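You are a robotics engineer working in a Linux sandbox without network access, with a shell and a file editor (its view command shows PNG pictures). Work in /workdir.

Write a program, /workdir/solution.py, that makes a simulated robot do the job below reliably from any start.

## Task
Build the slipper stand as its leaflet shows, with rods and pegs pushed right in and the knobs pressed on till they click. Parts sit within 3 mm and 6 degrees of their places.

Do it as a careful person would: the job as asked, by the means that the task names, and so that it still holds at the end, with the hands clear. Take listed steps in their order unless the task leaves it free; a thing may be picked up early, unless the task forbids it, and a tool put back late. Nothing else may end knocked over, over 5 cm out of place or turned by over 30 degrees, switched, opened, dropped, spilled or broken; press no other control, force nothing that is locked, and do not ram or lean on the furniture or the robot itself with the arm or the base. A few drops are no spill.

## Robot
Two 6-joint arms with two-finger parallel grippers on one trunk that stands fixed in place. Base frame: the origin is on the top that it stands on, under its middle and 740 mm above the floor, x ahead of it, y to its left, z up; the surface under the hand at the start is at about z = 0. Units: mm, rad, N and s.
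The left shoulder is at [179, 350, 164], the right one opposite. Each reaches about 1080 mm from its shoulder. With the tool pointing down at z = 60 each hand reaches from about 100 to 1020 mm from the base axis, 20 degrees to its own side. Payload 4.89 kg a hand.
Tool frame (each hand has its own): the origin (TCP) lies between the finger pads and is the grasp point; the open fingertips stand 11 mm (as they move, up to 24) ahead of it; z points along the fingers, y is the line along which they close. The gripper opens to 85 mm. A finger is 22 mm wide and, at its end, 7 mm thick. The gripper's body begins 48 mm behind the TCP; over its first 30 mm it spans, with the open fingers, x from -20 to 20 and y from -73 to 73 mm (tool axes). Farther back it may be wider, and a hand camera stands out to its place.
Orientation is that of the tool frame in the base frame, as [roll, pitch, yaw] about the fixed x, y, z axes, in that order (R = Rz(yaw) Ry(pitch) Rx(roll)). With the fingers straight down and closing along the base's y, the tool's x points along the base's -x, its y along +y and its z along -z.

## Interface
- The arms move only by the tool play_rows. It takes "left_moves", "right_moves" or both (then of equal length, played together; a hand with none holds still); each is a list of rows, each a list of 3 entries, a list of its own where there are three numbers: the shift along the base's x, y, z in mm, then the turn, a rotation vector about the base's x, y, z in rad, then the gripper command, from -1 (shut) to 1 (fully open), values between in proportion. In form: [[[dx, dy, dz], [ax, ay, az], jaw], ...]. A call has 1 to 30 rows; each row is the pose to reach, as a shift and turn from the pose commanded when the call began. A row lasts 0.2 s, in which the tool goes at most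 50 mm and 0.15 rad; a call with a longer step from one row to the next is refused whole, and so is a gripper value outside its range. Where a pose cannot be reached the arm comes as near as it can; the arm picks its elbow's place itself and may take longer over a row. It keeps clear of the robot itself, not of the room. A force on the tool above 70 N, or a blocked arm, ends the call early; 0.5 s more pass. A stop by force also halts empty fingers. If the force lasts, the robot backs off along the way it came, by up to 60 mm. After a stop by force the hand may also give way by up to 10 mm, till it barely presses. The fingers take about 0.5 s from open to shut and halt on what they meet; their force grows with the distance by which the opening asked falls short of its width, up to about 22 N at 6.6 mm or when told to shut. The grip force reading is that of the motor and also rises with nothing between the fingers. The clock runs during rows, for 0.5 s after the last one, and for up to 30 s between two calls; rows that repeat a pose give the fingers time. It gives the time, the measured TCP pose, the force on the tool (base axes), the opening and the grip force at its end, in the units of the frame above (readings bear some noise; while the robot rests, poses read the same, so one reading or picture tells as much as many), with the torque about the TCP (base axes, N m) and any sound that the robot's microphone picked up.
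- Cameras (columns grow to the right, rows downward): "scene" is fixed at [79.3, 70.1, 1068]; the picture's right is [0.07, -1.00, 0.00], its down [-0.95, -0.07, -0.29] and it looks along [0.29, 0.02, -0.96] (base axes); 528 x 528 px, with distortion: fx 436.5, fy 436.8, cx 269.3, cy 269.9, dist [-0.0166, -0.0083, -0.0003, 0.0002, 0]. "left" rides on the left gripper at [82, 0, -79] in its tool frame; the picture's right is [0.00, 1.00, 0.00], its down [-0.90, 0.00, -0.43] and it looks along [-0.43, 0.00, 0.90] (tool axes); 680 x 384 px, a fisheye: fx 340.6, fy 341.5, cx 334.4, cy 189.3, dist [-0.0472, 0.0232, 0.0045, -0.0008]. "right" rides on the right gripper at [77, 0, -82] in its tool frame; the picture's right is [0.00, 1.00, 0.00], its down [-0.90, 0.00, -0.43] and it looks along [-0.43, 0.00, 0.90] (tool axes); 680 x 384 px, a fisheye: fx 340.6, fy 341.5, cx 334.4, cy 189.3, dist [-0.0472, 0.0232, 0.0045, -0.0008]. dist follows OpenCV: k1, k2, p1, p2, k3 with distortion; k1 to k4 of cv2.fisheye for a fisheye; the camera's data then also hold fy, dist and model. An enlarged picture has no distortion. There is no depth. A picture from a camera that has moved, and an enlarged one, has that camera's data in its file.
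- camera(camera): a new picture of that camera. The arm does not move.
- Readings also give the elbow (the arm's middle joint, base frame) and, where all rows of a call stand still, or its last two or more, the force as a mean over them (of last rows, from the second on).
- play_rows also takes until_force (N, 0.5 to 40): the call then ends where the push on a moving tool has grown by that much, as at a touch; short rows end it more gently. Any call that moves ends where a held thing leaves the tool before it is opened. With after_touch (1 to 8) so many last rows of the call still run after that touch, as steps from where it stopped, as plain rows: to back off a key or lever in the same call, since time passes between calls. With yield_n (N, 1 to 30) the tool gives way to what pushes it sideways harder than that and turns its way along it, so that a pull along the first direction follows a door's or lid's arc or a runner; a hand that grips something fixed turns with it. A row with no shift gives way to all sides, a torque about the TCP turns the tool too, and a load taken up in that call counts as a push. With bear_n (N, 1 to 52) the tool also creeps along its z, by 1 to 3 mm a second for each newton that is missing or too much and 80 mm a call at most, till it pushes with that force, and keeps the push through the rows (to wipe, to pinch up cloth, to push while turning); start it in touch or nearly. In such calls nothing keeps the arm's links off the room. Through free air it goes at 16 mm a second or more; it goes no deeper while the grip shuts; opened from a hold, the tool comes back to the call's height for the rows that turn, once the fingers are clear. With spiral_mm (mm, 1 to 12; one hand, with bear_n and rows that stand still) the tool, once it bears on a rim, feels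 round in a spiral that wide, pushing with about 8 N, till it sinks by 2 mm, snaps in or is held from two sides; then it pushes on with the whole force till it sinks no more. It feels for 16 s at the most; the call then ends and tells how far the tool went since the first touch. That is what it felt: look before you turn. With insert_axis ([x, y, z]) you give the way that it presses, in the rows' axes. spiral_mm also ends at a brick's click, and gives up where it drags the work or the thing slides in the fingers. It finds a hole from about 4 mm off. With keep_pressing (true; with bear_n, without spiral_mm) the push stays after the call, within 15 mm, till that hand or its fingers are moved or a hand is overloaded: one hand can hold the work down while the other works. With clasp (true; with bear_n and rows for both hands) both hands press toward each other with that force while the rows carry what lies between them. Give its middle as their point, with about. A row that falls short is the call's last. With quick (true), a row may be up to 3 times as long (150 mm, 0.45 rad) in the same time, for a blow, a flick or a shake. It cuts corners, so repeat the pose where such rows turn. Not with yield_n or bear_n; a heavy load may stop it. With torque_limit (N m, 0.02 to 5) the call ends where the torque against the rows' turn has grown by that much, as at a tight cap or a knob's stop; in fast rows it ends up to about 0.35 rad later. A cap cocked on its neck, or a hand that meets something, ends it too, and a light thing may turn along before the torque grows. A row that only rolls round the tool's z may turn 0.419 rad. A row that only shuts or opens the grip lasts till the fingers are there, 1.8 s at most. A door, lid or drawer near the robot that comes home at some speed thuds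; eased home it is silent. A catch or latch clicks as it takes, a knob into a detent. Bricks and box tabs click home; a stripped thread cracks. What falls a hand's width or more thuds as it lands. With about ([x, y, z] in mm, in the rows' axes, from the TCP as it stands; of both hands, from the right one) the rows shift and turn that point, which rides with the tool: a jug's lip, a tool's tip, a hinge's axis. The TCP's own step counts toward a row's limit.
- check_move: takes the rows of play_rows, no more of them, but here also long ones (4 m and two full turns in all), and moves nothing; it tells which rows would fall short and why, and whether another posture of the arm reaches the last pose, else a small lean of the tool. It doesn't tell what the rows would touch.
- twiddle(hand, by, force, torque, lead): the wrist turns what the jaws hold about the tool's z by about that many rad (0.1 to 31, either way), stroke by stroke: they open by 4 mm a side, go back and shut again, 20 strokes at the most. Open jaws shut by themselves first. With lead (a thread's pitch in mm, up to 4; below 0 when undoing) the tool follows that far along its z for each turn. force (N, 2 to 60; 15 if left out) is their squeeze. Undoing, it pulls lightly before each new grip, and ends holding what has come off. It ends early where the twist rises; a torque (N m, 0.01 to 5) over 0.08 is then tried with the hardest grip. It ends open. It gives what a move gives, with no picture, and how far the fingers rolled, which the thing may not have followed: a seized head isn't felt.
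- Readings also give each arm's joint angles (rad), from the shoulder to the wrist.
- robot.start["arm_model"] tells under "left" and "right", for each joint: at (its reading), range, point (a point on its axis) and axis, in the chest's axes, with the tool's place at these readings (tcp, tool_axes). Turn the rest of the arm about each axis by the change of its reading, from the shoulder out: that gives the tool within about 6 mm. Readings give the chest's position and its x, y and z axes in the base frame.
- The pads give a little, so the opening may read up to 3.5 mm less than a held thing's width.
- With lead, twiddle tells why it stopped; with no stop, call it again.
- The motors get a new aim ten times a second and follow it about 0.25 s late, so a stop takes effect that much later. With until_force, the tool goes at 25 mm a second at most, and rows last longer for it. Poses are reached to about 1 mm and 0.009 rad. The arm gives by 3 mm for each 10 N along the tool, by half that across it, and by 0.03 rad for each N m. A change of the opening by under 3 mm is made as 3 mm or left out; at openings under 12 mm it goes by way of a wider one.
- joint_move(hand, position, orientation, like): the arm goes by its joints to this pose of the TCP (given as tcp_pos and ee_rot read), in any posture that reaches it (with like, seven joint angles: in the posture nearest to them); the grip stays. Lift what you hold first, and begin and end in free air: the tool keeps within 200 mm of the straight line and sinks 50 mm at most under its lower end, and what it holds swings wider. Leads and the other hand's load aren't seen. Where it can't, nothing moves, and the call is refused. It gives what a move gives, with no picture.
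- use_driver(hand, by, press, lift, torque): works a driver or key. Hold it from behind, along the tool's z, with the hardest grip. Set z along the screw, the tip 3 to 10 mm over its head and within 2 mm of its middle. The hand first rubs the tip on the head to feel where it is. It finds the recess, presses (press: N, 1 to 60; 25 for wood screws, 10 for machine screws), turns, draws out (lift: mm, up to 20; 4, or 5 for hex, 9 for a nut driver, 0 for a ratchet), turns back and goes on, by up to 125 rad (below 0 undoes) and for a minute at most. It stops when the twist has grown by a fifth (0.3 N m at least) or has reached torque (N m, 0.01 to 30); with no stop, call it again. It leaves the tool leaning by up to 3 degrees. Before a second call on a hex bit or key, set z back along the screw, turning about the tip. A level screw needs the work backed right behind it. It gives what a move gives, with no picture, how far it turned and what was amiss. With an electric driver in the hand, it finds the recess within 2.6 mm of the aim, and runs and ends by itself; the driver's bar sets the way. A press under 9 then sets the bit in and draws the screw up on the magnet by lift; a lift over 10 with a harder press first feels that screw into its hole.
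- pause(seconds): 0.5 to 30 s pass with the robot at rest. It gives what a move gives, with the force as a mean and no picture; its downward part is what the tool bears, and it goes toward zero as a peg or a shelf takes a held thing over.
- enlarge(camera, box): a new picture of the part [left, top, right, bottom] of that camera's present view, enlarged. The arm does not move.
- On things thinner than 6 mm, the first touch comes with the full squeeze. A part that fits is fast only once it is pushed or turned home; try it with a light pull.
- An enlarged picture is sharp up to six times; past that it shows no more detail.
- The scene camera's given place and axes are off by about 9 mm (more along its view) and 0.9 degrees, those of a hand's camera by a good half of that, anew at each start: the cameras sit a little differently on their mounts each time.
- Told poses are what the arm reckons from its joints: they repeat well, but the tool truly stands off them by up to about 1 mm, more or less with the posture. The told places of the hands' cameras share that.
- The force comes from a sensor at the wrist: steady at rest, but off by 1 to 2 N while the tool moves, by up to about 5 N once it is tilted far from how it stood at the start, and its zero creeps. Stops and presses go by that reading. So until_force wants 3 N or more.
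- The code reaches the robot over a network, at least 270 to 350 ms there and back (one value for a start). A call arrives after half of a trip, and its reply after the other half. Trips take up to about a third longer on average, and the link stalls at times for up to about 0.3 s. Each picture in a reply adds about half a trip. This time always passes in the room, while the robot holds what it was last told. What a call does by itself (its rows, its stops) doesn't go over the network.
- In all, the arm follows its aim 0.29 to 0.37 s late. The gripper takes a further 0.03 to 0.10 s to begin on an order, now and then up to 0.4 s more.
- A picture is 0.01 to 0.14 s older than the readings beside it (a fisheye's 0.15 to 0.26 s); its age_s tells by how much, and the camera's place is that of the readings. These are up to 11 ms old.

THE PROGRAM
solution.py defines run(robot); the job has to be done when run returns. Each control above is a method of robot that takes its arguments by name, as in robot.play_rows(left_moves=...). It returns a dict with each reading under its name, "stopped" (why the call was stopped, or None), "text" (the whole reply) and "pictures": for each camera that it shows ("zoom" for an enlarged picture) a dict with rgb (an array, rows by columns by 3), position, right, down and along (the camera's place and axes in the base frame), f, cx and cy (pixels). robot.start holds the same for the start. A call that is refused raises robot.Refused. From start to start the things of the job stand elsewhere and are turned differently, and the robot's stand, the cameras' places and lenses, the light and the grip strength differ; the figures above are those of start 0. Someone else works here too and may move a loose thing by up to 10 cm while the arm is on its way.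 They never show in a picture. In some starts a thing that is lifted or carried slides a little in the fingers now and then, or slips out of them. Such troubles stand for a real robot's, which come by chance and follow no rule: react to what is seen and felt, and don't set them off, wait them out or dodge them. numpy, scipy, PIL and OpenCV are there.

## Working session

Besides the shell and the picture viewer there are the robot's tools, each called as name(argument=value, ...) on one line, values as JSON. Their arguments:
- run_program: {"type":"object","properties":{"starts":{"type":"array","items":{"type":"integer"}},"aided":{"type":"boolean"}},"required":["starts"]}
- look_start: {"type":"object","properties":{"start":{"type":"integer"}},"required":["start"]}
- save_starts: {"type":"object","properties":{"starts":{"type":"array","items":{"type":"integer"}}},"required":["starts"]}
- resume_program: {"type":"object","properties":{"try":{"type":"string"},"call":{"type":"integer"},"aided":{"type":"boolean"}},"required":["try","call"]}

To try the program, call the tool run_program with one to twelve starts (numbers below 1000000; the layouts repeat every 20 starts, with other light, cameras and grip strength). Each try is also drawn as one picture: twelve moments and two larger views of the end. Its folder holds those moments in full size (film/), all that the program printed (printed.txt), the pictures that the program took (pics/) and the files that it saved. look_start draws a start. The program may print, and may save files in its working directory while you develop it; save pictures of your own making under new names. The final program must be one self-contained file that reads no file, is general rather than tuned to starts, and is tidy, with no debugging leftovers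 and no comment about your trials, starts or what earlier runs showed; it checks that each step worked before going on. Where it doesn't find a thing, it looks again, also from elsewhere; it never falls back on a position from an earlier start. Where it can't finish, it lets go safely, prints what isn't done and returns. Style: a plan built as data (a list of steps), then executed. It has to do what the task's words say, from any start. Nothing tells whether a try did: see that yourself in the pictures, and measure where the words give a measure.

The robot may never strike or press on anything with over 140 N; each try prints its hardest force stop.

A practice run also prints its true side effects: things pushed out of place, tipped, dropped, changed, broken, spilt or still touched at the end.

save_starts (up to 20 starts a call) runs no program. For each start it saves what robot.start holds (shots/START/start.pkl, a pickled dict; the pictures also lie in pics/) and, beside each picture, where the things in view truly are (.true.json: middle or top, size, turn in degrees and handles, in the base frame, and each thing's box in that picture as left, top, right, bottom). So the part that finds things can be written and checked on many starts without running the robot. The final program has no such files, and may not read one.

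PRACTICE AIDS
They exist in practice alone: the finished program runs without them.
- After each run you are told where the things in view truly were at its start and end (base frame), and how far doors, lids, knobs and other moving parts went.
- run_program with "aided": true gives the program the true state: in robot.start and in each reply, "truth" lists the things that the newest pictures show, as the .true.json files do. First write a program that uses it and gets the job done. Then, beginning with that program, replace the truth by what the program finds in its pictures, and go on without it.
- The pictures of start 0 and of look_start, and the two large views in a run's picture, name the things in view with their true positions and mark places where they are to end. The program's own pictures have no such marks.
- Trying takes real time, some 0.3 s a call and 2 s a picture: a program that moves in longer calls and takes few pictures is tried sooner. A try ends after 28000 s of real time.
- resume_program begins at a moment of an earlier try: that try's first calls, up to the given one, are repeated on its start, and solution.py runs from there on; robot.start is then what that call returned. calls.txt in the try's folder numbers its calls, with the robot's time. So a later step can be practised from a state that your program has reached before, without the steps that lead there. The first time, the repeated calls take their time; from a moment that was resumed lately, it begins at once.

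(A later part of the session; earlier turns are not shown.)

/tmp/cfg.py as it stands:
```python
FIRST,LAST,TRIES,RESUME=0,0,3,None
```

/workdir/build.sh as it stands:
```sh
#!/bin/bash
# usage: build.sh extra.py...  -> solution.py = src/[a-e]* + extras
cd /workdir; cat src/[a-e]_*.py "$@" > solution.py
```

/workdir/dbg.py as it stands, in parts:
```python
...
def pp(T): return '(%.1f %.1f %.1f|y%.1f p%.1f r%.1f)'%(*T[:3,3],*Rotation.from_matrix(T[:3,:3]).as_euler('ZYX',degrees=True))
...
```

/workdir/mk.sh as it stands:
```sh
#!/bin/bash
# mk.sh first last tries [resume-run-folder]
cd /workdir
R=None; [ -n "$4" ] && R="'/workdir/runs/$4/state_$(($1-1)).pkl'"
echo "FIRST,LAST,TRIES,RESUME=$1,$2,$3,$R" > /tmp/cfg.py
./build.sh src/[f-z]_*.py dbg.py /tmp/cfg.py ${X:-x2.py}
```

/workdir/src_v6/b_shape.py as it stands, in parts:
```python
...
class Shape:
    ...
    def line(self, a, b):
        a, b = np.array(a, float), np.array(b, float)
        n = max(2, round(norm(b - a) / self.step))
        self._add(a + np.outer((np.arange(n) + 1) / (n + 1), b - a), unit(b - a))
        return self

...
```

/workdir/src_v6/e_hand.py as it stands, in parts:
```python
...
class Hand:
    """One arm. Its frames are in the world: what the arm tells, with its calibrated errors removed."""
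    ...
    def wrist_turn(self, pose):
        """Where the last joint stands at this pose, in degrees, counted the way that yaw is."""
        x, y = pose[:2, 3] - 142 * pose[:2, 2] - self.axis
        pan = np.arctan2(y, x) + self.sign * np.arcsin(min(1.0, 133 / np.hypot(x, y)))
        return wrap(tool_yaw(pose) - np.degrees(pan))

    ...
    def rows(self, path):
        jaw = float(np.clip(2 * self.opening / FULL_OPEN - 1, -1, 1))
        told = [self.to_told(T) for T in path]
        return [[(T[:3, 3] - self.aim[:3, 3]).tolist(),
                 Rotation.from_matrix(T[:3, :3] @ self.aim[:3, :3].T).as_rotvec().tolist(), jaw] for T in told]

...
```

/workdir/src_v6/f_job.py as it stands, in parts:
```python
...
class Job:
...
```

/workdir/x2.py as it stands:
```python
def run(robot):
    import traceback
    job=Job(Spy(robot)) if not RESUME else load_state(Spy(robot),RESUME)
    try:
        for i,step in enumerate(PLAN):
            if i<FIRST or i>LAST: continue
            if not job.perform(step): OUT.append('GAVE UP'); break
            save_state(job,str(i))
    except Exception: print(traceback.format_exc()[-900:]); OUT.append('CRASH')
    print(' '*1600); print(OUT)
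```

run_program(starts=[114,134,154,113,109,102,112,115,116,117,118,119])

```text
start 114: the program ran to its end; ended at 617 s after 334 calls; force stops 0; side effects: none; picture: runs/047_start114/film.png
truly, at the start (base frame, mm): slipper stand base middle [186.0, -14.0, 12.0], turned -102.0 degrees; heel plate middle [313.0, 254.0, 20.0], turned -90.0 degrees; cross rail middle [319.0, -295.0, 19.0], turned 90.0 degrees; slipper sign middle [361.0, -256.0, 22.0], turned -90.0 degrees; side board middle [307.0, 427.0, 86.0], turned -90.0 degrees; brass rod middle [180.0, -318.0, 22.0], turned 0.0 degrees; locking peg middle [188.0, 234.0, 22.0], turned -179.0 degrees; side board middle [307.0, 366.0, 86.0], turned -90.0 degrees; brass rod middle [225.0, -318.0, 22.0], turned 0.0 degrees; locking peg middle [361.0, -396.0, 22.0], turned -172.0 degrees; rod knob middle [188.0, 397.0, 22.0], turned 0.0 degrees; rod knob middle [188.0, 327.0, 22.0], turned 0.0 degrees; slipper stand leaflet middle [495.0, 0.0, 133.0], turned -90.0 degrees; rod tray middle [273.0, -316.0, 10.0], turned -90.0 degrees; blue plug middle [471.0, -697.0, 8.0], turned -90.0 degrees
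truly, at the end (base frame, mm): slipper stand base middle [288.0, 3.0, 12.0], turned -80.0 degrees; heel plate middle [288.0, 3.0, 33.0], turned -80.0 degrees; cross rail middle [320.0, -295.0, 19.0], turned 90.0 degrees; slipper sign middle [361.0, -256.0, 22.0], turned -90.0 degrees; side board middle [274.0, 83.0, 88.0], turned -80.0 degrees; brass rod middle [193.0, -59.0, 8.0], turned 13.0 degrees; locking peg middle [188.0, 234.0, 22.0], turned -180.0 degrees; side board middle [302.0, -77.0, 88.0], turned -81.0 degrees; brass rod middle [225.0, -318.0, 22.0], turned 0.0 degrees; locking peg middle [360.0, -396.0, 22.0], turned -180.0 degrees; rod knob middle [189.0, 397.0, 22.0], turned 0.0 degrees; rod knob middle [188.0, 327.0, 22.0], turned 0.0 degrees; board tray middle [272.0, 315.0, 11.0], turned -90.0 degrees; rod tray middle [273.0, -316.0, 10.0], turned -90.0 degrees; slipper stand leaflet middle [495.0, 0.0, 133.0], turned -90.0 degrees
back rod: the fingers do not get round the rod
back rod: the fingers do not get round the rod
back rod: the fingers do not get round the rod
back rod: the fingers do not get round the rod
back rod: the fingers do not get round the rod
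back rod: the fingers did not close on the rod alone
Not done: back rod; front rod; back knob; front knob; side boards upright; cross rail; right peg; left peg; pegs right in; sign; last check

start 134: the program ran to its end; ended at 1100 s after 651 calls; force stops 0; side effects: none; picture: runs/047_start134/film.png
truly, at the start (base frame, mm): slipper stand base middle [186.0, -14.0, 12.0], turned -102.0 degrees; heel plate middle [313.0, 254.0, 20.0], turned -90.0 degrees; cross rail middle [319.0, -295.0, 19.0], turned 90.0 degrees; slipper sign middle [361.0, -256.0, 22.0], turned -90.0 degrees; side board middle [307.0, 427.0, 86.0], turned -90.0 degrees; brass rod middle [180.0, -318.0, 22.0], turned 0.0 degrees; locking peg middle [188.0, 234.0, 22.0], turned -179.0 degrees; side board middle [307.0, 366.0, 86.0], turned -90.0 degrees; brass rod middle [225.0, -318.0, 22.0], turned 0.0 degrees; locking peg middle [361.0, -396.0, 22.0], turned -172.0 degrees; rod knob middle [188.0, 397.0, 22.0], turned 0.0 degrees; rod knob middle [188.0, 327.0, 22.0], turned 0.0 degrees; slipper stand leaflet middle [495.0, 0.0, 133.0], turned -90.0 degrees; rod tray middle [273.0, -316.0, 10.0], turned -90.0 degrees; board tray middle [272.0, 315.0, 11.0], turned -90.0 degrees
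truly, at the end (base frame, mm): slipper stand base middle [285.0, 2.0, 12.0], turned -83.0 degrees; heel plate middle [285.0, 1.0, 33.0], turned -83.0 degrees; cross rail middle [286.0, 1.0, 141.0], turned 96.0 degrees; slipper sign middle [285.0, 2.0, 155.0], turned -84.0 degrees; side board middle [276.0, 82.0, 88.0], turned -84.0 degrees; brass rod middle [339.0, 5.0, 115.0], turned 6.0 degrees; locking peg middle [276.0, 91.0, 152.0], turned 6.0 degrees; side board middle [294.0, -79.0, 88.0], turned -84.0 degrees; brass rod middle [232.0, -7.0, 115.0], turned -174.0 degrees; locking peg middle [295.0, -88.0, 152.0], turned -173.0 degrees; rod knob middle [222.0, 95.0, 115.0], turned -174.0 degrees; rod knob middle [329.0, 108.0, 115.0], turned -174.0 degrees; board tray middle [273.0, 315.0, 11.0], turned -90.0 degrees; rod tray middle [273.0, -315.0, 10.0], turned -90.0 degrees; slipper stand leaflet middle [495.0, 0.0, 133.0], turned -90.0 degrees
cross rail: the fingers do not get round the cross rail
The slipper stand is built.

start 154: the program ran to its end; ended at 979 s after 664 calls; force stops 0; side effects: none; picture: runs/047_start154/film.png
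truly, at the start (base frame, mm): slipper stand base middle [186.0, -14.0, 12.0], turned -102.0 degrees; heel plate middle [313.0, 254.0, 20.0], turned -90.0 degrees; cross rail middle [319.0, -295.0, 19.0], turned 90.0 degrees; slipper sign middle [361.0, -256.0, 22.0], turned -90.0 degrees; side board middle [307.0, 427.0, 86.0], turned -90.0 degrees; brass rod middle [180.0, -318.0, 22.0], turned 0.0 degrees; locking peg middle [188.0, 234.0, 22.0], turned -179.0 degrees; side board middle [307.0, 366.0, 86.0], turned -90.0 degrees; brass rod middle [225.0, -318.0, 22.0], turned 0.0 degrees; locking peg middle [361.0, -396.0, 22.0], turned -172.0 degrees; rod knob middle [188.0, 397.0, 22.0], turned 0.0 degrees; rod knob middle [188.0, 327.0, 22.0], turned 0.0 degrees; slipper stand leaflet middle [495.0, 0.0, 133.0], turned -90.0 degrees; blue plug middle [471.0, -697.0, 8.0], turned -90.0 degrees; rod tray middle [273.0, -316.0, 10.0], turned -90.0 degrees
truly, at the end (base frame, mm): slipper stand base middle [294.0, 3.0, 12.0], turned -83.0 degrees; heel plate middle [293.0, 3.0, 33.0], turned -83.0 degrees; cross rail middle [294.0, 3.0, 141.0], turned 96.0 degrees; slipper sign middle [294.0, 4.0, 155.0], turned -84.0 degrees; side board middle [285.0, 83.0, 88.0], turned -84.0 degrees; brass rod middle [241.0, -6.0, 115.0], turned 6.0 degrees; locking peg middle [285.0, 93.0, 152.0], turned 6.0 degrees; side board middle [303.0, -78.0, 88.0], turned -83.0 degrees; brass rod middle [347.0, 6.0, 115.0], turned -174.0 degrees; locking peg middle [304.0, -87.0, 152.0], turned -173.0 degrees; rod knob middle [229.0, 96.0, 115.0], turned -174.0 degrees; rod knob middle [336.0, 108.0, 115.0], turned -174.0 degrees; board tray middle [272.0, 315.0, 11.0], turned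 -90.0 degrees; rod tray middle [274.0, -315.0, 10.0], turned -90.0 degrees; slipper stand leaflet middle [495.0, 0.0, 133.0], turned -90.0 degrees
cross rail: the fingers do not get round the cross rail
The slipper stand is built.

start 113: the program ran to its end; ended at 950 s after 567 calls; force stops 0; side effects: none; picture: runs/047_start113/film.png
truly, at the start (base frame, mm): slipper stand base middle [296.0, 48.0, 12.0], turned -94.0 degrees; heel plate middle [365.0, 274.0, 20.0], turned -90.0 degrees; cross rail middle [344.0, -296.0, 20.0], turned -90.0 degrees; slipper sign middle [414.0, -236.0, 22.0], turned -90.0 degrees; side board middle [360.0, 446.0, 86.0], turned -90.0 degrees; brass rod middle [234.0, -299.0, 22.0], turned 0.0 degrees; locking peg middle [240.0, 254.0, 22.0], turned -179.0 degrees; side board middle [360.0, 386.0, 86.0], turned -90.0 degrees; brass rod middle [279.0, -299.0, 22.0], turned 0.0 degrees; locking peg middle [415.0, -376.0, 22.0], turned -172.0 degrees; rod knob middle [241.0, 416.0, 22.0], turned 0.0 degrees; rod knob middle [241.0, 346.0, 22.0], turned 1.0 degrees; slipper stand leaflet middle [548.0, 19.0, 133.0], turned -90.0 degrees; rod tray middle [326.0, -296.0, 10.0], turned -90.0 degrees
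truly, at the end (base frame, mm): slipper stand base middle [334.0, 13.0, 12.0], turned -89.0 degrees; heel plate middle [334.0, 12.0, 33.0], turned -89.0 degrees; cross rail middle [334.0, 13.0, 141.0], turned -89.0 degrees; slipper sign middle [334.0, 13.0, 155.0], turned -90.0 degrees; side board middle [333.0, 94.0, 88.0], turned -89.0 degrees; brass rod middle [388.0, 11.0, 115.0], turned -179.0 degrees; locking peg middle [333.0, 103.0, 152.0], turned 0.0 degrees; side board middle [335.0, -68.0, 88.0], turned -89.0 degrees; brass rod middle [280.0, 10.0, 115.0], turned 1.0 degrees; locking peg middle [336.0, -77.0, 152.0], turned 1.0 degrees; rod knob middle [279.0, 113.0, 115.0], turned -179.0 degrees; rod knob middle [387.0, 114.0, 115.0], turned -179.0 degrees; board tray middle [325.0, 334.0, 11.0], turned -90.0 degrees; rod tray middle [326.0, -296.0, 10.0], turned -90.0 degrees; slipper stand leaflet middle [548.0, 19.0, 133.0], turned -90.0 degrees
The slipper stand is built.

start 109: the program ran to its end; ended at 895 s after 591 calls; force stops 0; side effects: none; picture: runs/047_start109/film.png
truly, at the start (base frame, mm): slipper stand base middle [225.0, 122.0, 12.0], turned -42.0 degrees; heel plate middle [342.0, 364.0, 20.0], turned -91.0 degrees; cross rail middle [314.0, -206.0, 20.0], turned -91.0 degrees; slipper sign middle [384.0, -147.0, 22.0], turned -91.0 degrees; side board middle [339.0, 536.0, 86.0], turned -91.0 degrees; brass rod middle [203.0, -207.0, 22.0], turned -1.0 degrees; locking peg middle [217.0, 345.0, 22.0], turned 180.0 degrees; side board middle [339.0, 476.0, 86.0], turned -91.0 degrees; brass rod middle [248.0, -208.0, 22.0], turned -1.0 degrees; locking peg middle [383.0, -287.0, 22.0], turned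 -172.0 degrees; rod knob middle [220.0, 508.0, 22.0], turned 0.0 degrees; rod knob middle [219.0, 438.0, 22.0], turned 0.0 degrees; slipper stand leaflet middle [521.0, 107.0, 133.0], turned -91.0 degrees; rod tray middle [296.0, -206.0, 10.0], turned -91.0 degrees; board tray middle [303.0, 424.0, 11.0], turned -91.0 degrees
truly, at the end (base frame, mm): slipper stand base middle [311.0, 111.0, 12.0], turned -91.0 degrees; heel plate middle [311.0, 111.0, 33.0], turned -91.0 degrees; cross rail middle [312.0, 111.0, 141.0], turned -91.0 degrees; slipper sign middle [312.0, 111.0, 155.0], turned -91.0 degrees; side board middle [313.0, 192.0, 88.0], turned -91.0 degrees; brass rod middle [365.0, 109.0, 115.0], turned 179.0 degrees; locking peg middle [314.0, 201.0, 152.0], turned -2.0 degrees; side board middle [310.0, 31.0, 88.0], turned -91.0 degrees; brass rod middle [258.0, 109.0, 115.0], turned 179.0 degrees; locking peg middle [311.0, 21.0, 152.0], turned 179.0 degrees; rod knob middle [260.0, 212.0, 115.0], turned 179.0 degrees; rod knob middle [367.0, 211.0, 115.0], turned 179.0 degrees; board tray middle [303.0, 424.0, 11.0], turned -91.0 degrees; rod tray middle [296.0, -206.0, 10.0], turned -91.0 degrees; slipper stand leaflet middle [521.0, 107.0, 133.0], turned -91.0 degrees
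The slipper stand is built.

start 102: the program ran to its end; ended at 957 s after 573 calls; force stops 0; side effects: none; picture: runs/047_start102/film.png
truly, at the start (base frame, mm): slipper stand base middle [200.0, 41.0, 12.0], turned 100.0 degrees; heel plate middle [458.0, 282.0, 20.0], turned -97.0 degrees; cross rail middle [371.0, -282.0, 20.0], turned -97.0 degrees; slipper sign middle [448.0, -230.0, 22.0], turned -97.0 degrees; side board middle [473.0, 453.0, 86.0], turned -97.0 degrees; brass rod middle [261.0, -272.0, 22.0], turned -7.0 degrees; locking peg middle [332.0, 276.0, 22.0], turned 174.0 degrees; side board middle [466.0, 394.0, 86.0], turned -97.0 degrees; brass rod middle [306.0, -277.0, 22.0], turned -6.0 degrees; locking peg middle [432.0, -369.0, 22.0], turned -178.0 degrees; rod knob middle [352.0, 438.0, 22.0], turned -6.0 degrees; rod knob middle [344.0, 368.0, 22.0], turned -6.0 degrees; slipper stand leaflet middle [610.0, 8.0, 133.0], turned -97.0 degrees; board tray middle [425.0, 346.0, 11.0], turned -97.0 degrees; rod tray middle [353.0, -280.0, 10.0], turned -97.0 degrees
truly, at the end (base frame, mm): slipper stand base middle [403.0, 32.0, 12.0], turned -96.0 degrees; heel plate middle [403.0, 31.0, 33.0], turned -95.0 degrees; cross rail middle [402.0, 32.0, 141.0], turned -96.0 degrees; slipper sign middle [402.0, 32.0, 155.0], turned -96.0 degrees; side board middle [411.0, 112.0, 88.0], turned -96.0 degrees; brass rod middle [456.0, 24.0, 115.0], turned 174.0 degrees; locking peg middle [413.0, 121.0, 152.0], turned 174.0 degrees; side board middle [394.0, -49.0, 88.0], turned -96.0 degrees; brass rod middle [349.0, 35.0, 115.0], turned -6.0 degrees; locking peg middle [394.0, -58.0, 152.0], turned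 -6.0 degrees; rod knob middle [360.0, 137.0, 115.0], turned -6.0 degrees; rod knob middle [467.0, 126.0, 115.0], turned -6.0 degrees; board tray middle [426.0, 346.0, 11.0], turned -97.0 degrees; rod tray middle [353.0, -280.0, 10.0], turned -97.0 degrees
The slipper stand is built.

start 112: the program ran to its end; ended at 931 s after 553 calls; force stops 0; side effects: none; picture: runs/047_start112/film.png
truly, at the start (base frame, mm): slipper stand base middle [242.0, -7.0, 12.0], turned -43.0 degrees; heel plate middle [409.0, 259.0, 20.0], turned -86.0 degrees; cross rail middle [427.0, -311.0, 20.0], turned -86.0 degrees; slipper sign middle [493.0, -246.0, 22.0], turned -86.0 degrees; side board middle [392.0, 431.0, 86.0], turned -86.0 degrees; brass rod middle [317.0, -321.0, 22.0], turned 4.0 degrees; locking peg middle [286.0, 231.0, 22.0], turned -175.0 degrees; side board middle [397.0, 371.0, 86.0], turned -86.0 degrees; brass rod middle [362.0, -318.0, 22.0], turned 4.0 degrees; locking peg middle [503.0, -386.0, 22.0], turned -168.0 degrees; rod knob middle [276.0, 393.0, 22.0], turned 4.0 degrees; rod knob middle [281.0, 323.0, 22.0], turned 4.0 degrees; slipper stand leaflet middle [609.0, 18.0, 133.0], turned -86.0 degrees; rod tray middle [409.0, -312.0, 10.0], turned -86.0 degrees; blue plug middle [571.0, -698.0, 8.0], turned -90.0 degrees; board tray middle [365.0, 317.0, 11.0], turned -86.0 degrees
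truly, at the end (base frame, mm): slipper stand base middle [400.0, -3.0, 12.0], turned -90.0 degrees; heel plate middle [400.0, -4.0, 33.0], turned -90.0 degrees; cross rail middle [400.0, -3.0, 141.0], turned -90.0 degrees; slipper sign middle [400.0, -2.0, 155.0], turned -90.0 degrees; side board middle [400.0, 78.0, 88.0], turned -90.0 degrees; brass rod middle [346.0, -6.0, 115.0], turned 0.0 degrees; locking peg middle [401.0, 87.0, 152.0], turned 0.0 degrees; side board middle [399.0, -84.0, 88.0], turned -90.0 degrees; brass rod middle [454.0, -5.0, 115.0], turned 0.0 degrees; locking peg middle [400.0, -93.0, 152.0], turned 0.0 degrees; rod knob middle [347.0, 97.0, 115.0], turned 180.0 degrees; rod knob middle [455.0, 97.0, 115.0], turned 180.0 degrees; board tray middle [365.0, 317.0, 11.0], turned -86.0 degrees; rod tray middle [409.0, -312.0, 10.0], turned -86.0 degrees
The slipper stand is built.

start 115: the program ran to its end; ended at 924 s after 551 calls; force stops 0; side effects: none; picture: runs/047_start115/film.png
truly, at the start (base frame, mm): slipper stand base middle [257.0, 113.0, 12.0], turned -99.0 degrees; heel plate middle [392.0, 375.0, 20.0], turned -92.0 degrees; cross rail middle [353.0, -195.0, 20.0], turned -92.0 degrees; slipper sign middle [425.0, -137.0, 22.0], turned -92.0 degrees; side board middle [392.0, 547.0, 86.0], turned -92.0 degrees; brass rod middle [243.0, -194.0, 22.0], turned -2.0 degrees; locking peg middle [266.0, 358.0, 22.0], turned 179.0 degrees; side board middle [390.0, 487.0, 86.0], turned -92.0 degrees; brass rod middle [288.0, -195.0, 22.0], turned -2.0 degrees; locking peg middle [421.0, -277.0, 22.0], turned -173.0 degrees; rod knob middle [272.0, 521.0, 22.0], turned -1.0 degrees; rod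 knob middle [270.0, 451.0, 22.0], turned -1.0 degrees; slipper stand leaflet middle [566.0, 114.0, 133.0], turned -92.0 degrees; rod tray middle [335.0, -194.0, 10.0], turned -92.0 degrees; board tray middle [353.0, 436.0, 11.0], turned -92.0 degrees
truly, at the end (base frame, mm): slipper stand base middle [354.0, 115.0, 12.0], turned -94.0 degrees; heel plate middle [354.0, 115.0, 33.0], turned -94.0 degrees; cross rail middle [354.0, 115.0, 141.0], turned -93.0 degrees; slipper sign middle [354.0, 115.0, 155.0], turned -94.0 degrees; side board middle [358.0, 196.0, 88.0], turned -93.0 degrees; brass rod middle [408.0, 109.0, 115.0], turned -3.0 degrees; locking peg middle [358.0, 205.0, 152.0], turned -4.0 degrees; side board middle [349.0, 34.0, 88.0], turned -94.0 degrees; brass rod middle [300.0, 116.0, 115.0], turned -3.0 degrees; locking peg middle [349.0, 25.0, 152.0], turned -4.0 degrees; rod knob middle [305.0, 218.0, 115.0], turned 177.0 degrees; rod knob middle [414.0, 212.0, 115.0], turned 177.0 degrees; board tray middle [353.0, 436.0, 11.0], turned -92.0 degrees; rod tray middle [335.0, -194.0, 10.0], turned -92.0 degrees; slipper stand leaflet middle [566.0, 114.0, 133.0], turned -92.0 degrees
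The slipper stand is built.

start 116: the program ran to its end; ended at 990 s after 584 calls; force stops 0; side effects: none; picture: runs/047_start116/film.png
truly, at the start (base frame, mm): slipper stand base middle [221.0, 122.0, 12.0], turned 84.0 degrees; heel plate middle [361.0, 371.0, 20.0], turned -88.0 degrees; cross rail middle [363.0, -199.0, 20.0], turned -88.0 degrees; slipper sign middle [431.0, -136.0, 22.0], turned -88.0 degrees; side board middle [349.0, 543.0, 86.0], turned -88.0 degrees; brass rod middle [253.0, -206.0, 22.0], turned 2.0 degrees; locking peg middle [237.0, 346.0, 22.0], turned -177.0 degrees; side board middle [352.0, 483.0, 86.0], turned -88.0 degrees; brass rod middle [298.0, -204.0, 22.0], turned 2.0 degrees; locking peg middle [436.0, -276.0, 22.0], turned -169.0 degrees; rod knob middle [231.0, 509.0, 22.0], turned 3.0 degrees; rod knob middle [234.0, 439.0, 22.0], turned 3.0 degrees; board tray middle [319.0, 430.0, 11.0], turned -88.0 degrees; rod tray middle [345.0, -200.0, 10.0], turned -88.0 degrees; slipper stand leaflet middle [554.0, 124.0, 133.0], turned -88.0 degrees
truly, at the end (base frame, mm): slipper stand base middle [345.0, 121.0, 12.0], turned -89.0 degrees; heel plate middle [344.0, 121.0, 33.0], turned -89.0 degrees; cross rail middle [345.0, 120.0, 141.0], turned -88.0 degrees; slipper sign middle [345.0, 120.0, 155.0], turned -88.0 degrees; side board middle [343.0, 202.0, 88.0], turned -88.0 degrees; brass rod middle [291.0, 117.0, 115.0], turned 1.0 degrees; locking peg middle [343.0, 210.0, 152.0], turned 2.0 degrees; side board middle [347.0, 40.0, 88.0], turned -88.0 degrees; brass rod middle [399.0, 120.0, 115.0], turned 1.0 degrees; locking peg middle [347.0, 30.0, 152.0], turned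 1.0 degrees; rod knob middle [289.0, 219.0, 115.0], turned -179.0 degrees; rod knob middle [396.0, 223.0, 115.0], turned -179.0 degrees; board tray middle [319.0, 430.0, 11.0], turned -88.0 degrees; rod tray middle [345.0, -200.0, 10.0], turned -88.0 degrees; slipper stand leaflet middle [554.0, 124.0, 133.0], turned -88.0 degrees
The slipper stand is built.

start 117: the program ran to its end; ended at 1093 s after 645 calls; force stops 1, the hardest at 70 N; side effects: none; picture: runs/047_start117/film.png
truly, at the start (base frame, mm): slipper stand base middle [272.0, -2.0, 12.0], turned 12.0 degrees; heel plate middle [409.0, 257.0, 20.0], turned -86.0 degrees; cross rail middle [427.0, -313.0, 20.0], turned -86.0 degrees; slipper sign middle [493.0, -248.0, 22.0], turned -86.0 degrees; side board middle [391.0, 428.0, 86.0], turned -86.0 degrees; brass rod middle [317.0, -323.0, 22.0], turned 4.0 degrees; locking peg middle [285.0, 228.0, 22.0], turned -175.0 degrees; side board middle [396.0, 369.0, 86.0], turned -86.0 degrees; brass rod middle [362.0, -320.0, 22.0], turned 4.0 degrees; locking peg middle [503.0, -388.0, 22.0], turned -168.0 degrees; rod knob middle [275.0, 391.0, 22.0], turned 4.0 degrees; rod knob middle [280.0, 321.0, 22.0], turned 4.0 degrees; slipper stand leaflet middle [608.0, 16.0, 133.0], turned -86.0 degrees; rod tray middle [409.0, -314.0, 10.0], turned -86.0 degrees; board tray middle [364.0, 314.0, 11.0], turned -86.0 degrees
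truly, at the end (base frame, mm): slipper stand base middle [403.0, 1.0, 12.0], turned -86.0 degrees; heel plate middle [402.0, 0.0, 33.0], turned -86.0 degrees; cross rail middle [403.0, 1.0, 141.0], turned -86.0 degrees; slipper sign middle [404.0, 1.0, 155.0], turned -86.0 degrees; side board middle [398.0, 82.0, 88.0], turned -86.0 degrees; brass rod middle [349.0, -5.0, 115.0], turned 4.0 degrees; locking peg middle [398.0, 90.0, 152.0], turned -176.0 degrees; side board middle [408.0, -80.0, 88.0], turned -86.0 degrees; brass rod middle [458.0, 2.0, 115.0], turned 4.0 degrees; locking peg middle [410.0, -89.0, 152.0], turned -176.0 degrees; rod knob middle [342.0, 98.0, 115.0], turned 4.0 degrees; rod knob middle [451.0, 105.0, 115.0], turned -176.0 degrees; board tray middle [364.0, 314.0, 11.0], turned -86.0 degrees; slipper stand leaflet middle [621.0, 326.0, 133.0], turned -99.0 degrees; rod tray middle [481.0, -439.0, 10.0], turned -82.0 degrees
base, label to the front: the base is not where it was
The slipper stand is built.

start 118: the program ran to its end; ended at 930 s after 559 calls; force stops 0; side effects: none; picture: runs/047_start118/film.png
truly, at the start (base frame, mm): slipper stand base middle [305.0, 118.0, 12.0], turned -118.0 degrees; heel plate middle [438.0, 373.0, 20.0], turned -89.0 degrees; cross rail middle [432.0, -155.0, 20.0], turned -85.0 degrees; slipper sign middle [496.0, -136.0, 22.0], turned -89.0 degrees; side board middle [429.0, 545.0, 86.0], turned -89.0 degrees; brass rod middle [317.0, -202.0, 22.0], turned 1.0 degrees; locking peg middle [313.0, 351.0, 22.0], turned -178.0 degrees; side board middle [430.0, 485.0, 86.0], turned -89.0 degrees; brass rod middle [362.0, -201.0, 22.0], turned 1.0 degrees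; locking peg middle [499.0, -276.0, 22.0], turned -171.0 degrees; rod knob middle [311.0, 513.0, 22.0], turned 1.0 degrees; rod knob middle [312.0, 443.0, 22.0], turned 2.0 degrees; slipper stand leaflet middle [625.0, 122.0, 133.0], turned -89.0 degrees; rod tray middle [409.0, -198.0, 10.0], turned -89.0 degrees; board tray middle [396.0, 432.0, 11.0], turned -89.0 degrees
truly, at the end (base frame, mm): slipper stand base middle [418.0, 117.0, 12.0], turned -90.0 degrees; heel plate middle [418.0, 117.0, 33.0], turned -90.0 degrees; cross rail middle [420.0, 117.0, 141.0], turned -90.0 degrees; slipper sign middle [420.0, 117.0, 155.0], turned -90.0 degrees; side board middle [419.0, 198.0, 88.0], turned -90.0 degrees; brass rod middle [365.0, 114.0, 115.0], turned 0.0 degrees; locking peg middle [419.0, 208.0, 152.0], turned -179.0 degrees; side board middle [419.0, 36.0, 88.0], turned -90.0 degrees; brass rod middle [473.0, 115.0, 115.0], turned 0.0 degrees; locking peg middle [419.0, 27.0, 152.0], turned -180.0 degrees; rod knob middle [365.0, 217.0, 115.0], turned 0.0 degrees; rod knob middle [473.0, 217.0, 115.0], turned 0.0 degrees; board tray middle [396.0, 433.0, 11.0], turned -89.0 degrees; rod tray middle [410.0, -198.0, 10.0], turned -89.0 degrees
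The slipper stand is built.

start 119: the program ran to its end; ended at 1074 s after 638 calls; force stops 0; side effects: none; picture: runs/047_start119/film.png
truly, at the start (base frame, mm): slipper stand base middle [278.0, 151.0, 12.0], turned 149.0 degrees; heel plate middle [370.0, 377.0, 20.0], turned -91.0 degrees; cross rail middle [334.0, -192.0, 20.0], turned -91.0 degrees; slipper sign middle [405.0, -134.0, 22.0], turned -91.0 degrees; side board middle [369.0, 549.0, 86.0], turned -91.0 degrees; brass rod middle [223.0, -192.0, 22.0], turned -1.0 degrees; locking peg middle [244.0, 360.0, 22.0], turned 179.0 degrees; side board middle [367.0, 489.0, 86.0], turned -91.0 degrees; brass rod middle [268.0, -193.0, 22.0], turned -1.0 degrees; locking peg middle [402.0, -274.0, 22.0], turned -173.0 degrees; rod knob middle [249.0, 523.0, 22.0], turned -1.0 degrees; rod knob middle [247.0, 453.0, 22.0], turned -1.0 degrees; slipper stand leaflet middle [545.0, 118.0, 133.0], turned -91.0 degrees; board tray middle [331.0, 438.0, 11.0], turned -91.0 degrees; rod tray middle [316.0, -192.0, 10.0], turned -91.0 degrees
truly, at the end (base frame, mm): slipper stand base middle [342.0, 122.0, 12.0], turned -90.0 degrees; heel plate middle [341.0, 123.0, 33.0], turned -90.0 degrees; cross rail middle [342.0, 123.0, 141.0], turned -91.0 degrees; slipper sign middle [343.0, 123.0, 155.0], turned -91.0 degrees; side board middle [343.0, 203.0, 88.0], turned -90.0 degrees; brass rod middle [395.0, 119.0, 115.0], turned -1.0 degrees; locking peg middle [343.0, 214.0, 152.0], turned -18.0 degrees; side board middle [341.0, 41.0, 88.0], turned -90.0 degrees; brass rod middle [287.0, 120.0, 115.0], turned 179.0 degrees; locking peg middle [341.0, 32.0, 152.0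], turned -162.0 degrees; rod knob middle [288.0, 223.0, 115.0], turned 179.0 degrees; rod knob middle [396.0, 222.0, 115.0], turned 179.0 degrees; board tray middle [331.0, 438.0, 11.0], turned -91.0 degrees; rod tray middle [316.0, -192.0, 10.0], turned -91.0 degrees; slipper stand leaflet middle [545.0, 118.0, 133.0], turned -91.0 degrees
heel plate: the fingers do not get round the heel plate
sign: the sign does not go in
The slipper stand is built.
```

View /workdir/runs/047_start117/film.png

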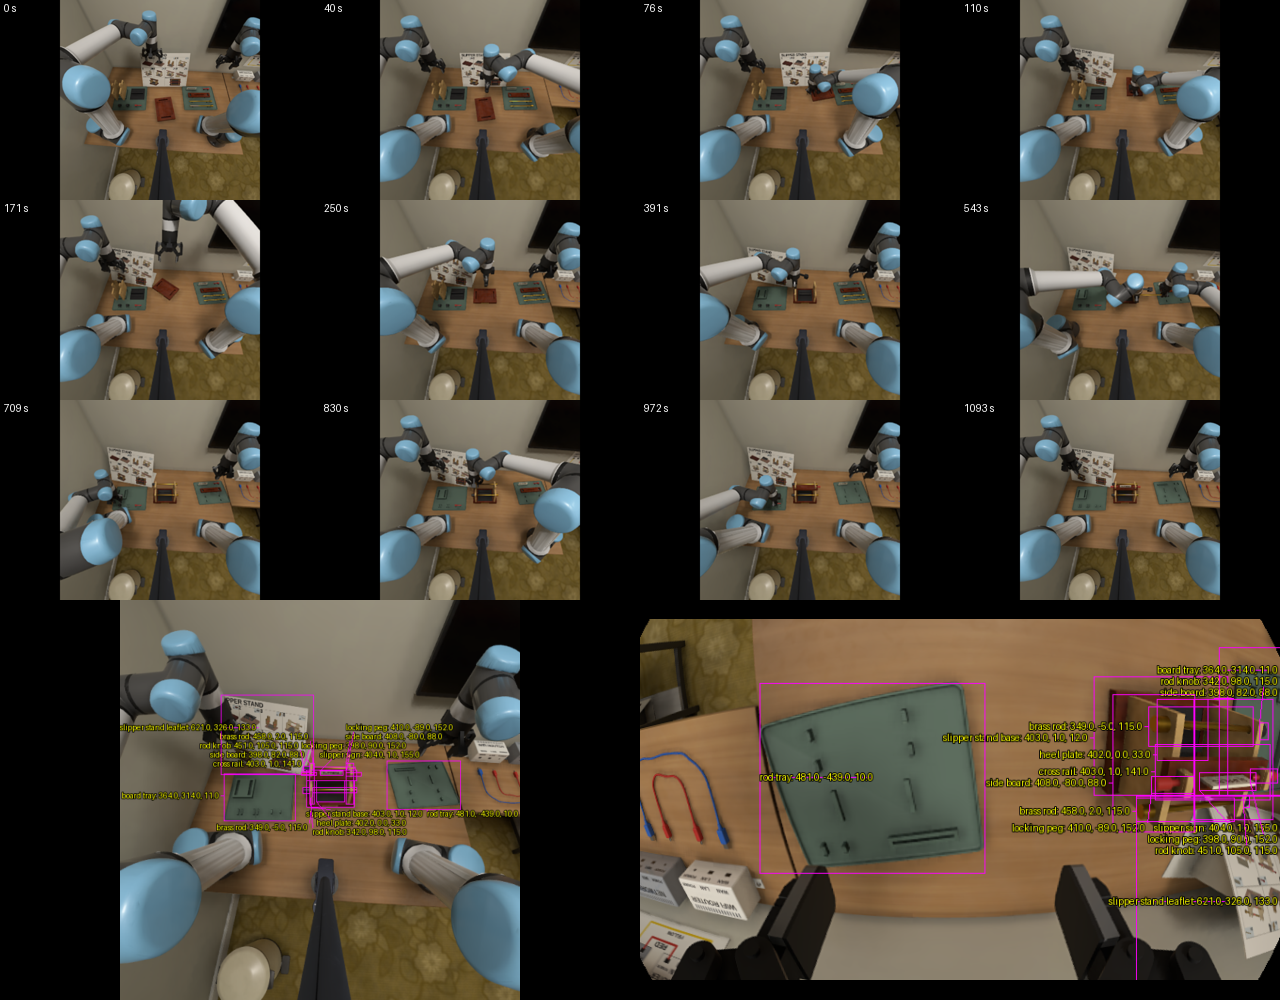

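```bash
cd /workdir; awk '{printf "%s:%s:%s ", $1,$2,$4}' runs/047_start117/calls.txt | cut -c1-2600; echo; ls runs/047_start117/pics/*.png | sed 's/.*\///' | head -70 | tr '\n' ' '
```

```text
1:2.8:play_rows 2:4.7:play_rows 3:6.2:play_rows 4:6.5:enlarge 5:11.1:play_rows 6:12.9:play_rows 7:13.3:enlarge 8:17.9:play_rows 9:20.6:play_rows 10:20.9:enlarge 11:26.1:play_rows 12:26.4:enlarge 13:28.8:play_rows 14:29.1:enlarge 15:33.0:play_rows 16:33.3:enlarge 17:37.0:play_rows 18:37.4:enlarge 19:39.8:play_rows 20:40.1:enlarge 21:45.7:play_rows 22:47.2:play_rows 23:47.6:enlarge 24:48.3:check_move 25:48.6:check_move 26:48.9:check_move 27:49.3:check_move 28:49.6:check_move 29:49.9:check_move 30:50.2:check_move 31:50.6:check_move 32:52.2:play_rows 33:52.5:enlarge 34:54.2:play_rows 35:54.6:enlarge 36:55.9:play_rows 37:57.6:play_rows 38:59.3:play_rows 39:63.6:play_rows 40:64.8:joint_move 41:65.1:enlarge 42:67.7:play_rows 43:68.0:enlarge 44:70.6:play_rows 45:70.9:enlarge 46:76.4:play_rows 47:78.1:play_rows 48:79.3:joint_move 49:80.9:play_rows 50:82.0:joint_move 51:87.0:play_rows 52:88.1:joint_move 53:88.4:enlarge 54:93.9:play_rows 55:98.8:play_rows 56:99.2:enlarge 57:103.3:play_rows 58:104.5:joint_move 59:109.1:play_rows 60:110.2:joint_move 61:113.8:play_rows 62:114.9:joint_move 63:115.3:enlarge 64:120.5:play_rows 65:125.5:play_rows 66:125.8:enlarge 67:131.1:play_rows 68:135.5:play_rows 69:137.0:joint_move 70:138.9:play_rows 71:140.0:joint_move 72:140.3:enlarge 73:145.7:play_rows 74:150.6:play_rows 75:152.3:play_rows 76:154.4:play_rows 77:155.8:play_rows 78:160.8:play_rows 79:162.3:play_rows 80:162.6:enlarge 81:164.2:pause 82:165.5:pause 83:168.7:play_rows 84:171.2:play_rows 85:171.5:enlarge 86:176.6:play_rows 87:177.0:enlarge 88:179.4:play_rows 89:179.8:enlarge 90:183.6:play_rows 91:183.9:enlarge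 92:187.8:play_rows 93:188.1:enlarge 94:190.6:play_rows 95:190.9:enlarge 96:195.9:play_rows 97:196.2:enlarge 98:197.0:check_move 99:198.5:play_rows 100:198.8:enlarge 101:200.6:play_rows 102:200.9:enlarge 103:202.2:play_rows 104:203.9:play_rows 105:205.6:play_rows 106:211.6:play_rows 107:212.7:joint_move 108:213.0:enlarge 109:215.0:play_rows 110:215.3:enlarge 111:217.5:play_rows 112:217.8:enlarge 113:220.0:play_rows 114:220.3:enlarge 115:223.5:play_rows 116:223.8:enlarge 117:225.7:play_rows 118:226.0:enlarge 119:227.9:play_rows 120:229.1:joint_move 121:229.4:enlarge 122:230.9:play_rows 123:231.3:enlarge 124:232.8:play_rows 125:233.9:joint_move 126:234.2:enlarge 127:236.1:play_rows 128:237.8:play_rows 129:239.2:play_rows 130:240.9:play_rows 131:241.2:enlarge 132:242.8:play_rows 133:243.2:enlarge 134:246.4:play_rows 135:249.7:play_rows 136:251.1:play_rows 137:251.4:enlarge 138:253.7:play_rows 139:254.1:enlarge 140:257.9:play_rows 141:258.2:enlarge 142:262.0:play_rows 1

000_left.png 000_right.png 000_scene.png 005_zoom.png 009_zoom.png 013_zoom.png 016_zoom.png 018_zoom.png 021_zoom.png 023_zoom.png 026_zoom.png 030_zoom.png 041_zoom.png 043_zoom.png 051_zoom.png 053_zoom.png 056_zoom.png 067_zoom.png 071_zoom.png 081_zoom.png 085_zoom.png 093_zoom.png 103_zoom.png 109_zoom.png 111_zoom.png 113_zoom.png 116_zoom.png 118_zoom.png 120_zoom.png 123_zoom.png 126_zoom.png 128_zoom.png 135_zoom.png 137_zoom.png 139_zoom.png 141_zoom.png 144_zoom.png 146_zoom.png 149_zoom.png 151_zoom.png 154_zoom.png 160_zoom.png 162_zoom.png 167_zoom.png 169_zoom.png 171_zoom.png 173_zoom.png 176_zoom.png 178_zoom.png 180_zoom.png 182_zoom.png 186_zoom.png 189_zoom.png 195_zoom.png 198_zoom.png 206_zoom.png 209_zoom.png 211_zoom.png 213_zoom.png 217_zoom.png 221_zoom.png 227_zoom.png 229_zoom.png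 238_zoom.png 240_zoom.png 242_zoom.png 244_zoom.png 249_zoom.png 252_zoom.png 258_zoom.png 
```

```bash
cd /workdir; python - <<'E'
import cv2,json,numpy as np
ims=[]
for n in '030 041 043 051 053 056 067 071'.split():
    p=f'runs/047_start117/pics/{n}_zoom'
    im=cv2.resize(cv2.imread(p+'.png'),(330,330),interpolation=cv2.INTER_AREA); im=(255*(im/255.)**0.75).astype(np.uint8)
    j=json.load(open(p+'.json')); print(n,np.round(j['position']),np.round(j['right'],2),round(j['f']))
    cv2.putText(im,n,(5,25),0,0.8,(0,255,0),2); ims.append(im)
cv2.imwrite('/tmp/m.png',np.vstack([np.hstack(ims[i:i+4]) for i in (0,4)]))
E
for r in runs/03[679]_start{17,37,57} runs/02*_start17 runs/03*_start17; do [ -f $r/printed.txt ] && { echo $r; grep -E "^(slid|pivot|basegrip)" $r/printed.txt | sed -E 's/ p-?[0-9.]+ r-?[0-9.]+//g; s/ 0.0\|/|/g' | head -9; break; }; done
```

```text
030 [238. 162. 273.] [ 0.98  0.21 -0.  ] 638
041 [351.  93. 254.] [ 0.98  0.2  -0.  ] 504
043 [352.  94. 138.] [ 0.98  0.2  -0.  ] 158
051 [434.  92. 123.] [ 0.98  0.2  -0.01] 158
053 [464.  61. 123.] [ 0.99 -0.12 -0.01] 158
056 [486.  17. 123.] [ 0.84 -0.54 -0.01] 158
067 [497. -46. 124.] [ 0.34 -0.94 -0.  ] 158
071 [453. -13. 125.] [ 0.89 -0.45 -0.01] 158
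runs/037_start37
pivot [362.06  -5.96] 27.05 -98.03201121703118
slid (357.6 -5.0|y11.8) for (362.1 -6.0|y11.8) held (97.3 -0.9 41.8|y-90.4)
slid (361.0 -15.6|y-1.9) for (362.1 -6.0|y-7.8) held (97.4 -1.3 41.8|y-96.4)
slid (358.2 -16.0|y-20.0) for (362.1 -6.0|y-27.4) held (96.6 -3.1 41.8|y-103.8)
slid (353.6 -13.4|y-40.5) for (362.1 -6.0|y-47.0) held (97.3 -2.9 41.8|y-110.3)
slid (363.7 -5.7|y-67.4) for (362.1 -6.0|y-66.6) held (96.9 -3.2 41.8|y-109.6)
slid (361.8 -5.9|y-86.2) for (362.1 -6.0|y-86.3) held (97.0 -3.1 41.8|y-109.6)
slid (403.0 -4.0|y-86.1) for (407.0 -3.0|y-86.3) held (96.2 -2.7 42.1|y-108.0)
slid (403.7 -3.3|y-86.4) for (407.0 -3.0|y-86.3) held (96.8 -1.9 42.4|y-106.4)
```

View /tmp/m.png

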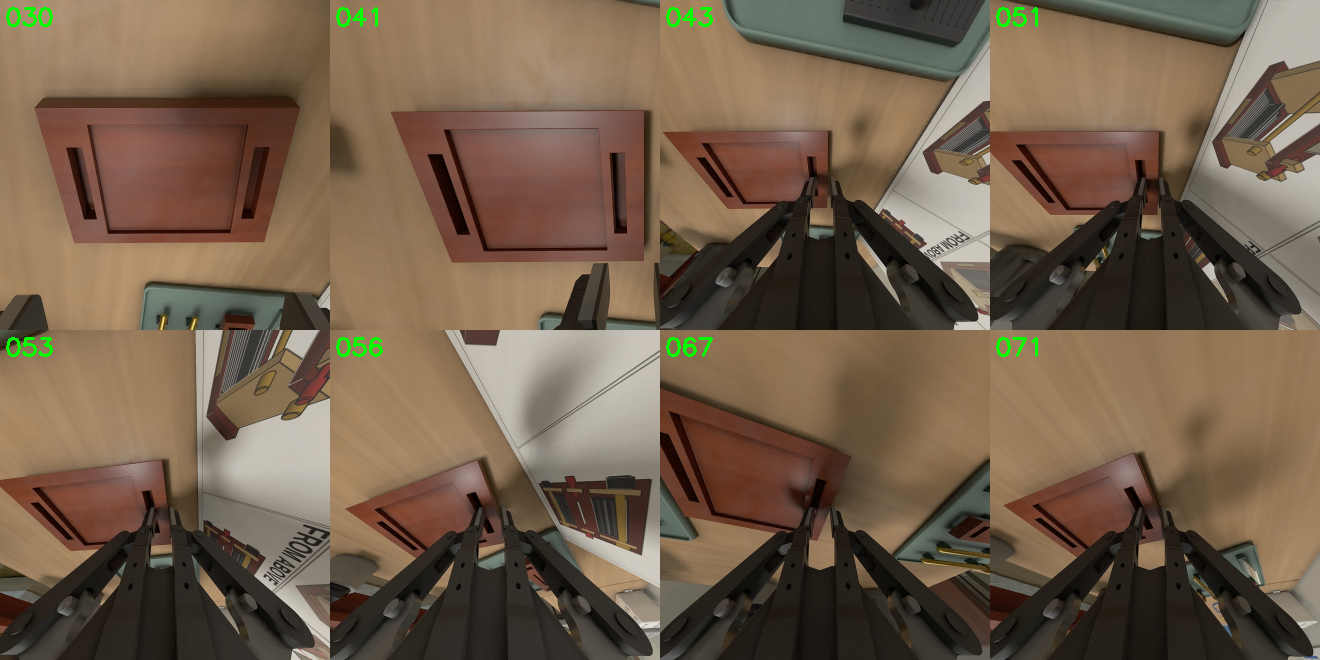

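```bash
cd /workdir; python - <<'E'
import pickle,glob,numpy as np
s=pickle.load(open(sorted(glob.glob('shots/*/start.pkl'))[0],'rb'))
print(np.round(np.degrees(s['arm_model']['right']['range'])).tolist())
E
cat > x9.py <<'E'
_r=Hand.reaches
def reaches(self,*goals):
    path=[self.goal]
    for g in goals: path+=self.line(path[-1],g,400)
    t=self.robot.check_move(**{f"{self.side}_moves": self.rows(path[1:][::-1][::len(path)//30+1][::-1])})["text"]
    ok="every row is in reach" in t
    if not ok: print('NO',len(path),pp(goals[0]),pp(goals[-1]),t.replace('\n',' ')[:260])
    return ok
Hand.reaches=reaches
_d=Job.drag
def drag(self,hand,goal):
    print('drag rows',len(hand.line(hand.goal,goal,12)),'wrist',round(hand.wrist_turn(hand.goal)),round(hand.wrist_turn(goal)))
    return _d(self,hand,goal)
Job.drag=drag
E
cat x2.py >> x9.py; X=x9.py ./mk.sh 0 4 3
```

```text
[[-170.0, 170.0], [-95.0, 112.0], [0.0, 0.0], [2.0, 164.0], [-66.0, 273.0], [-170.0, 170.0], [-175.0, 175.0]]
```

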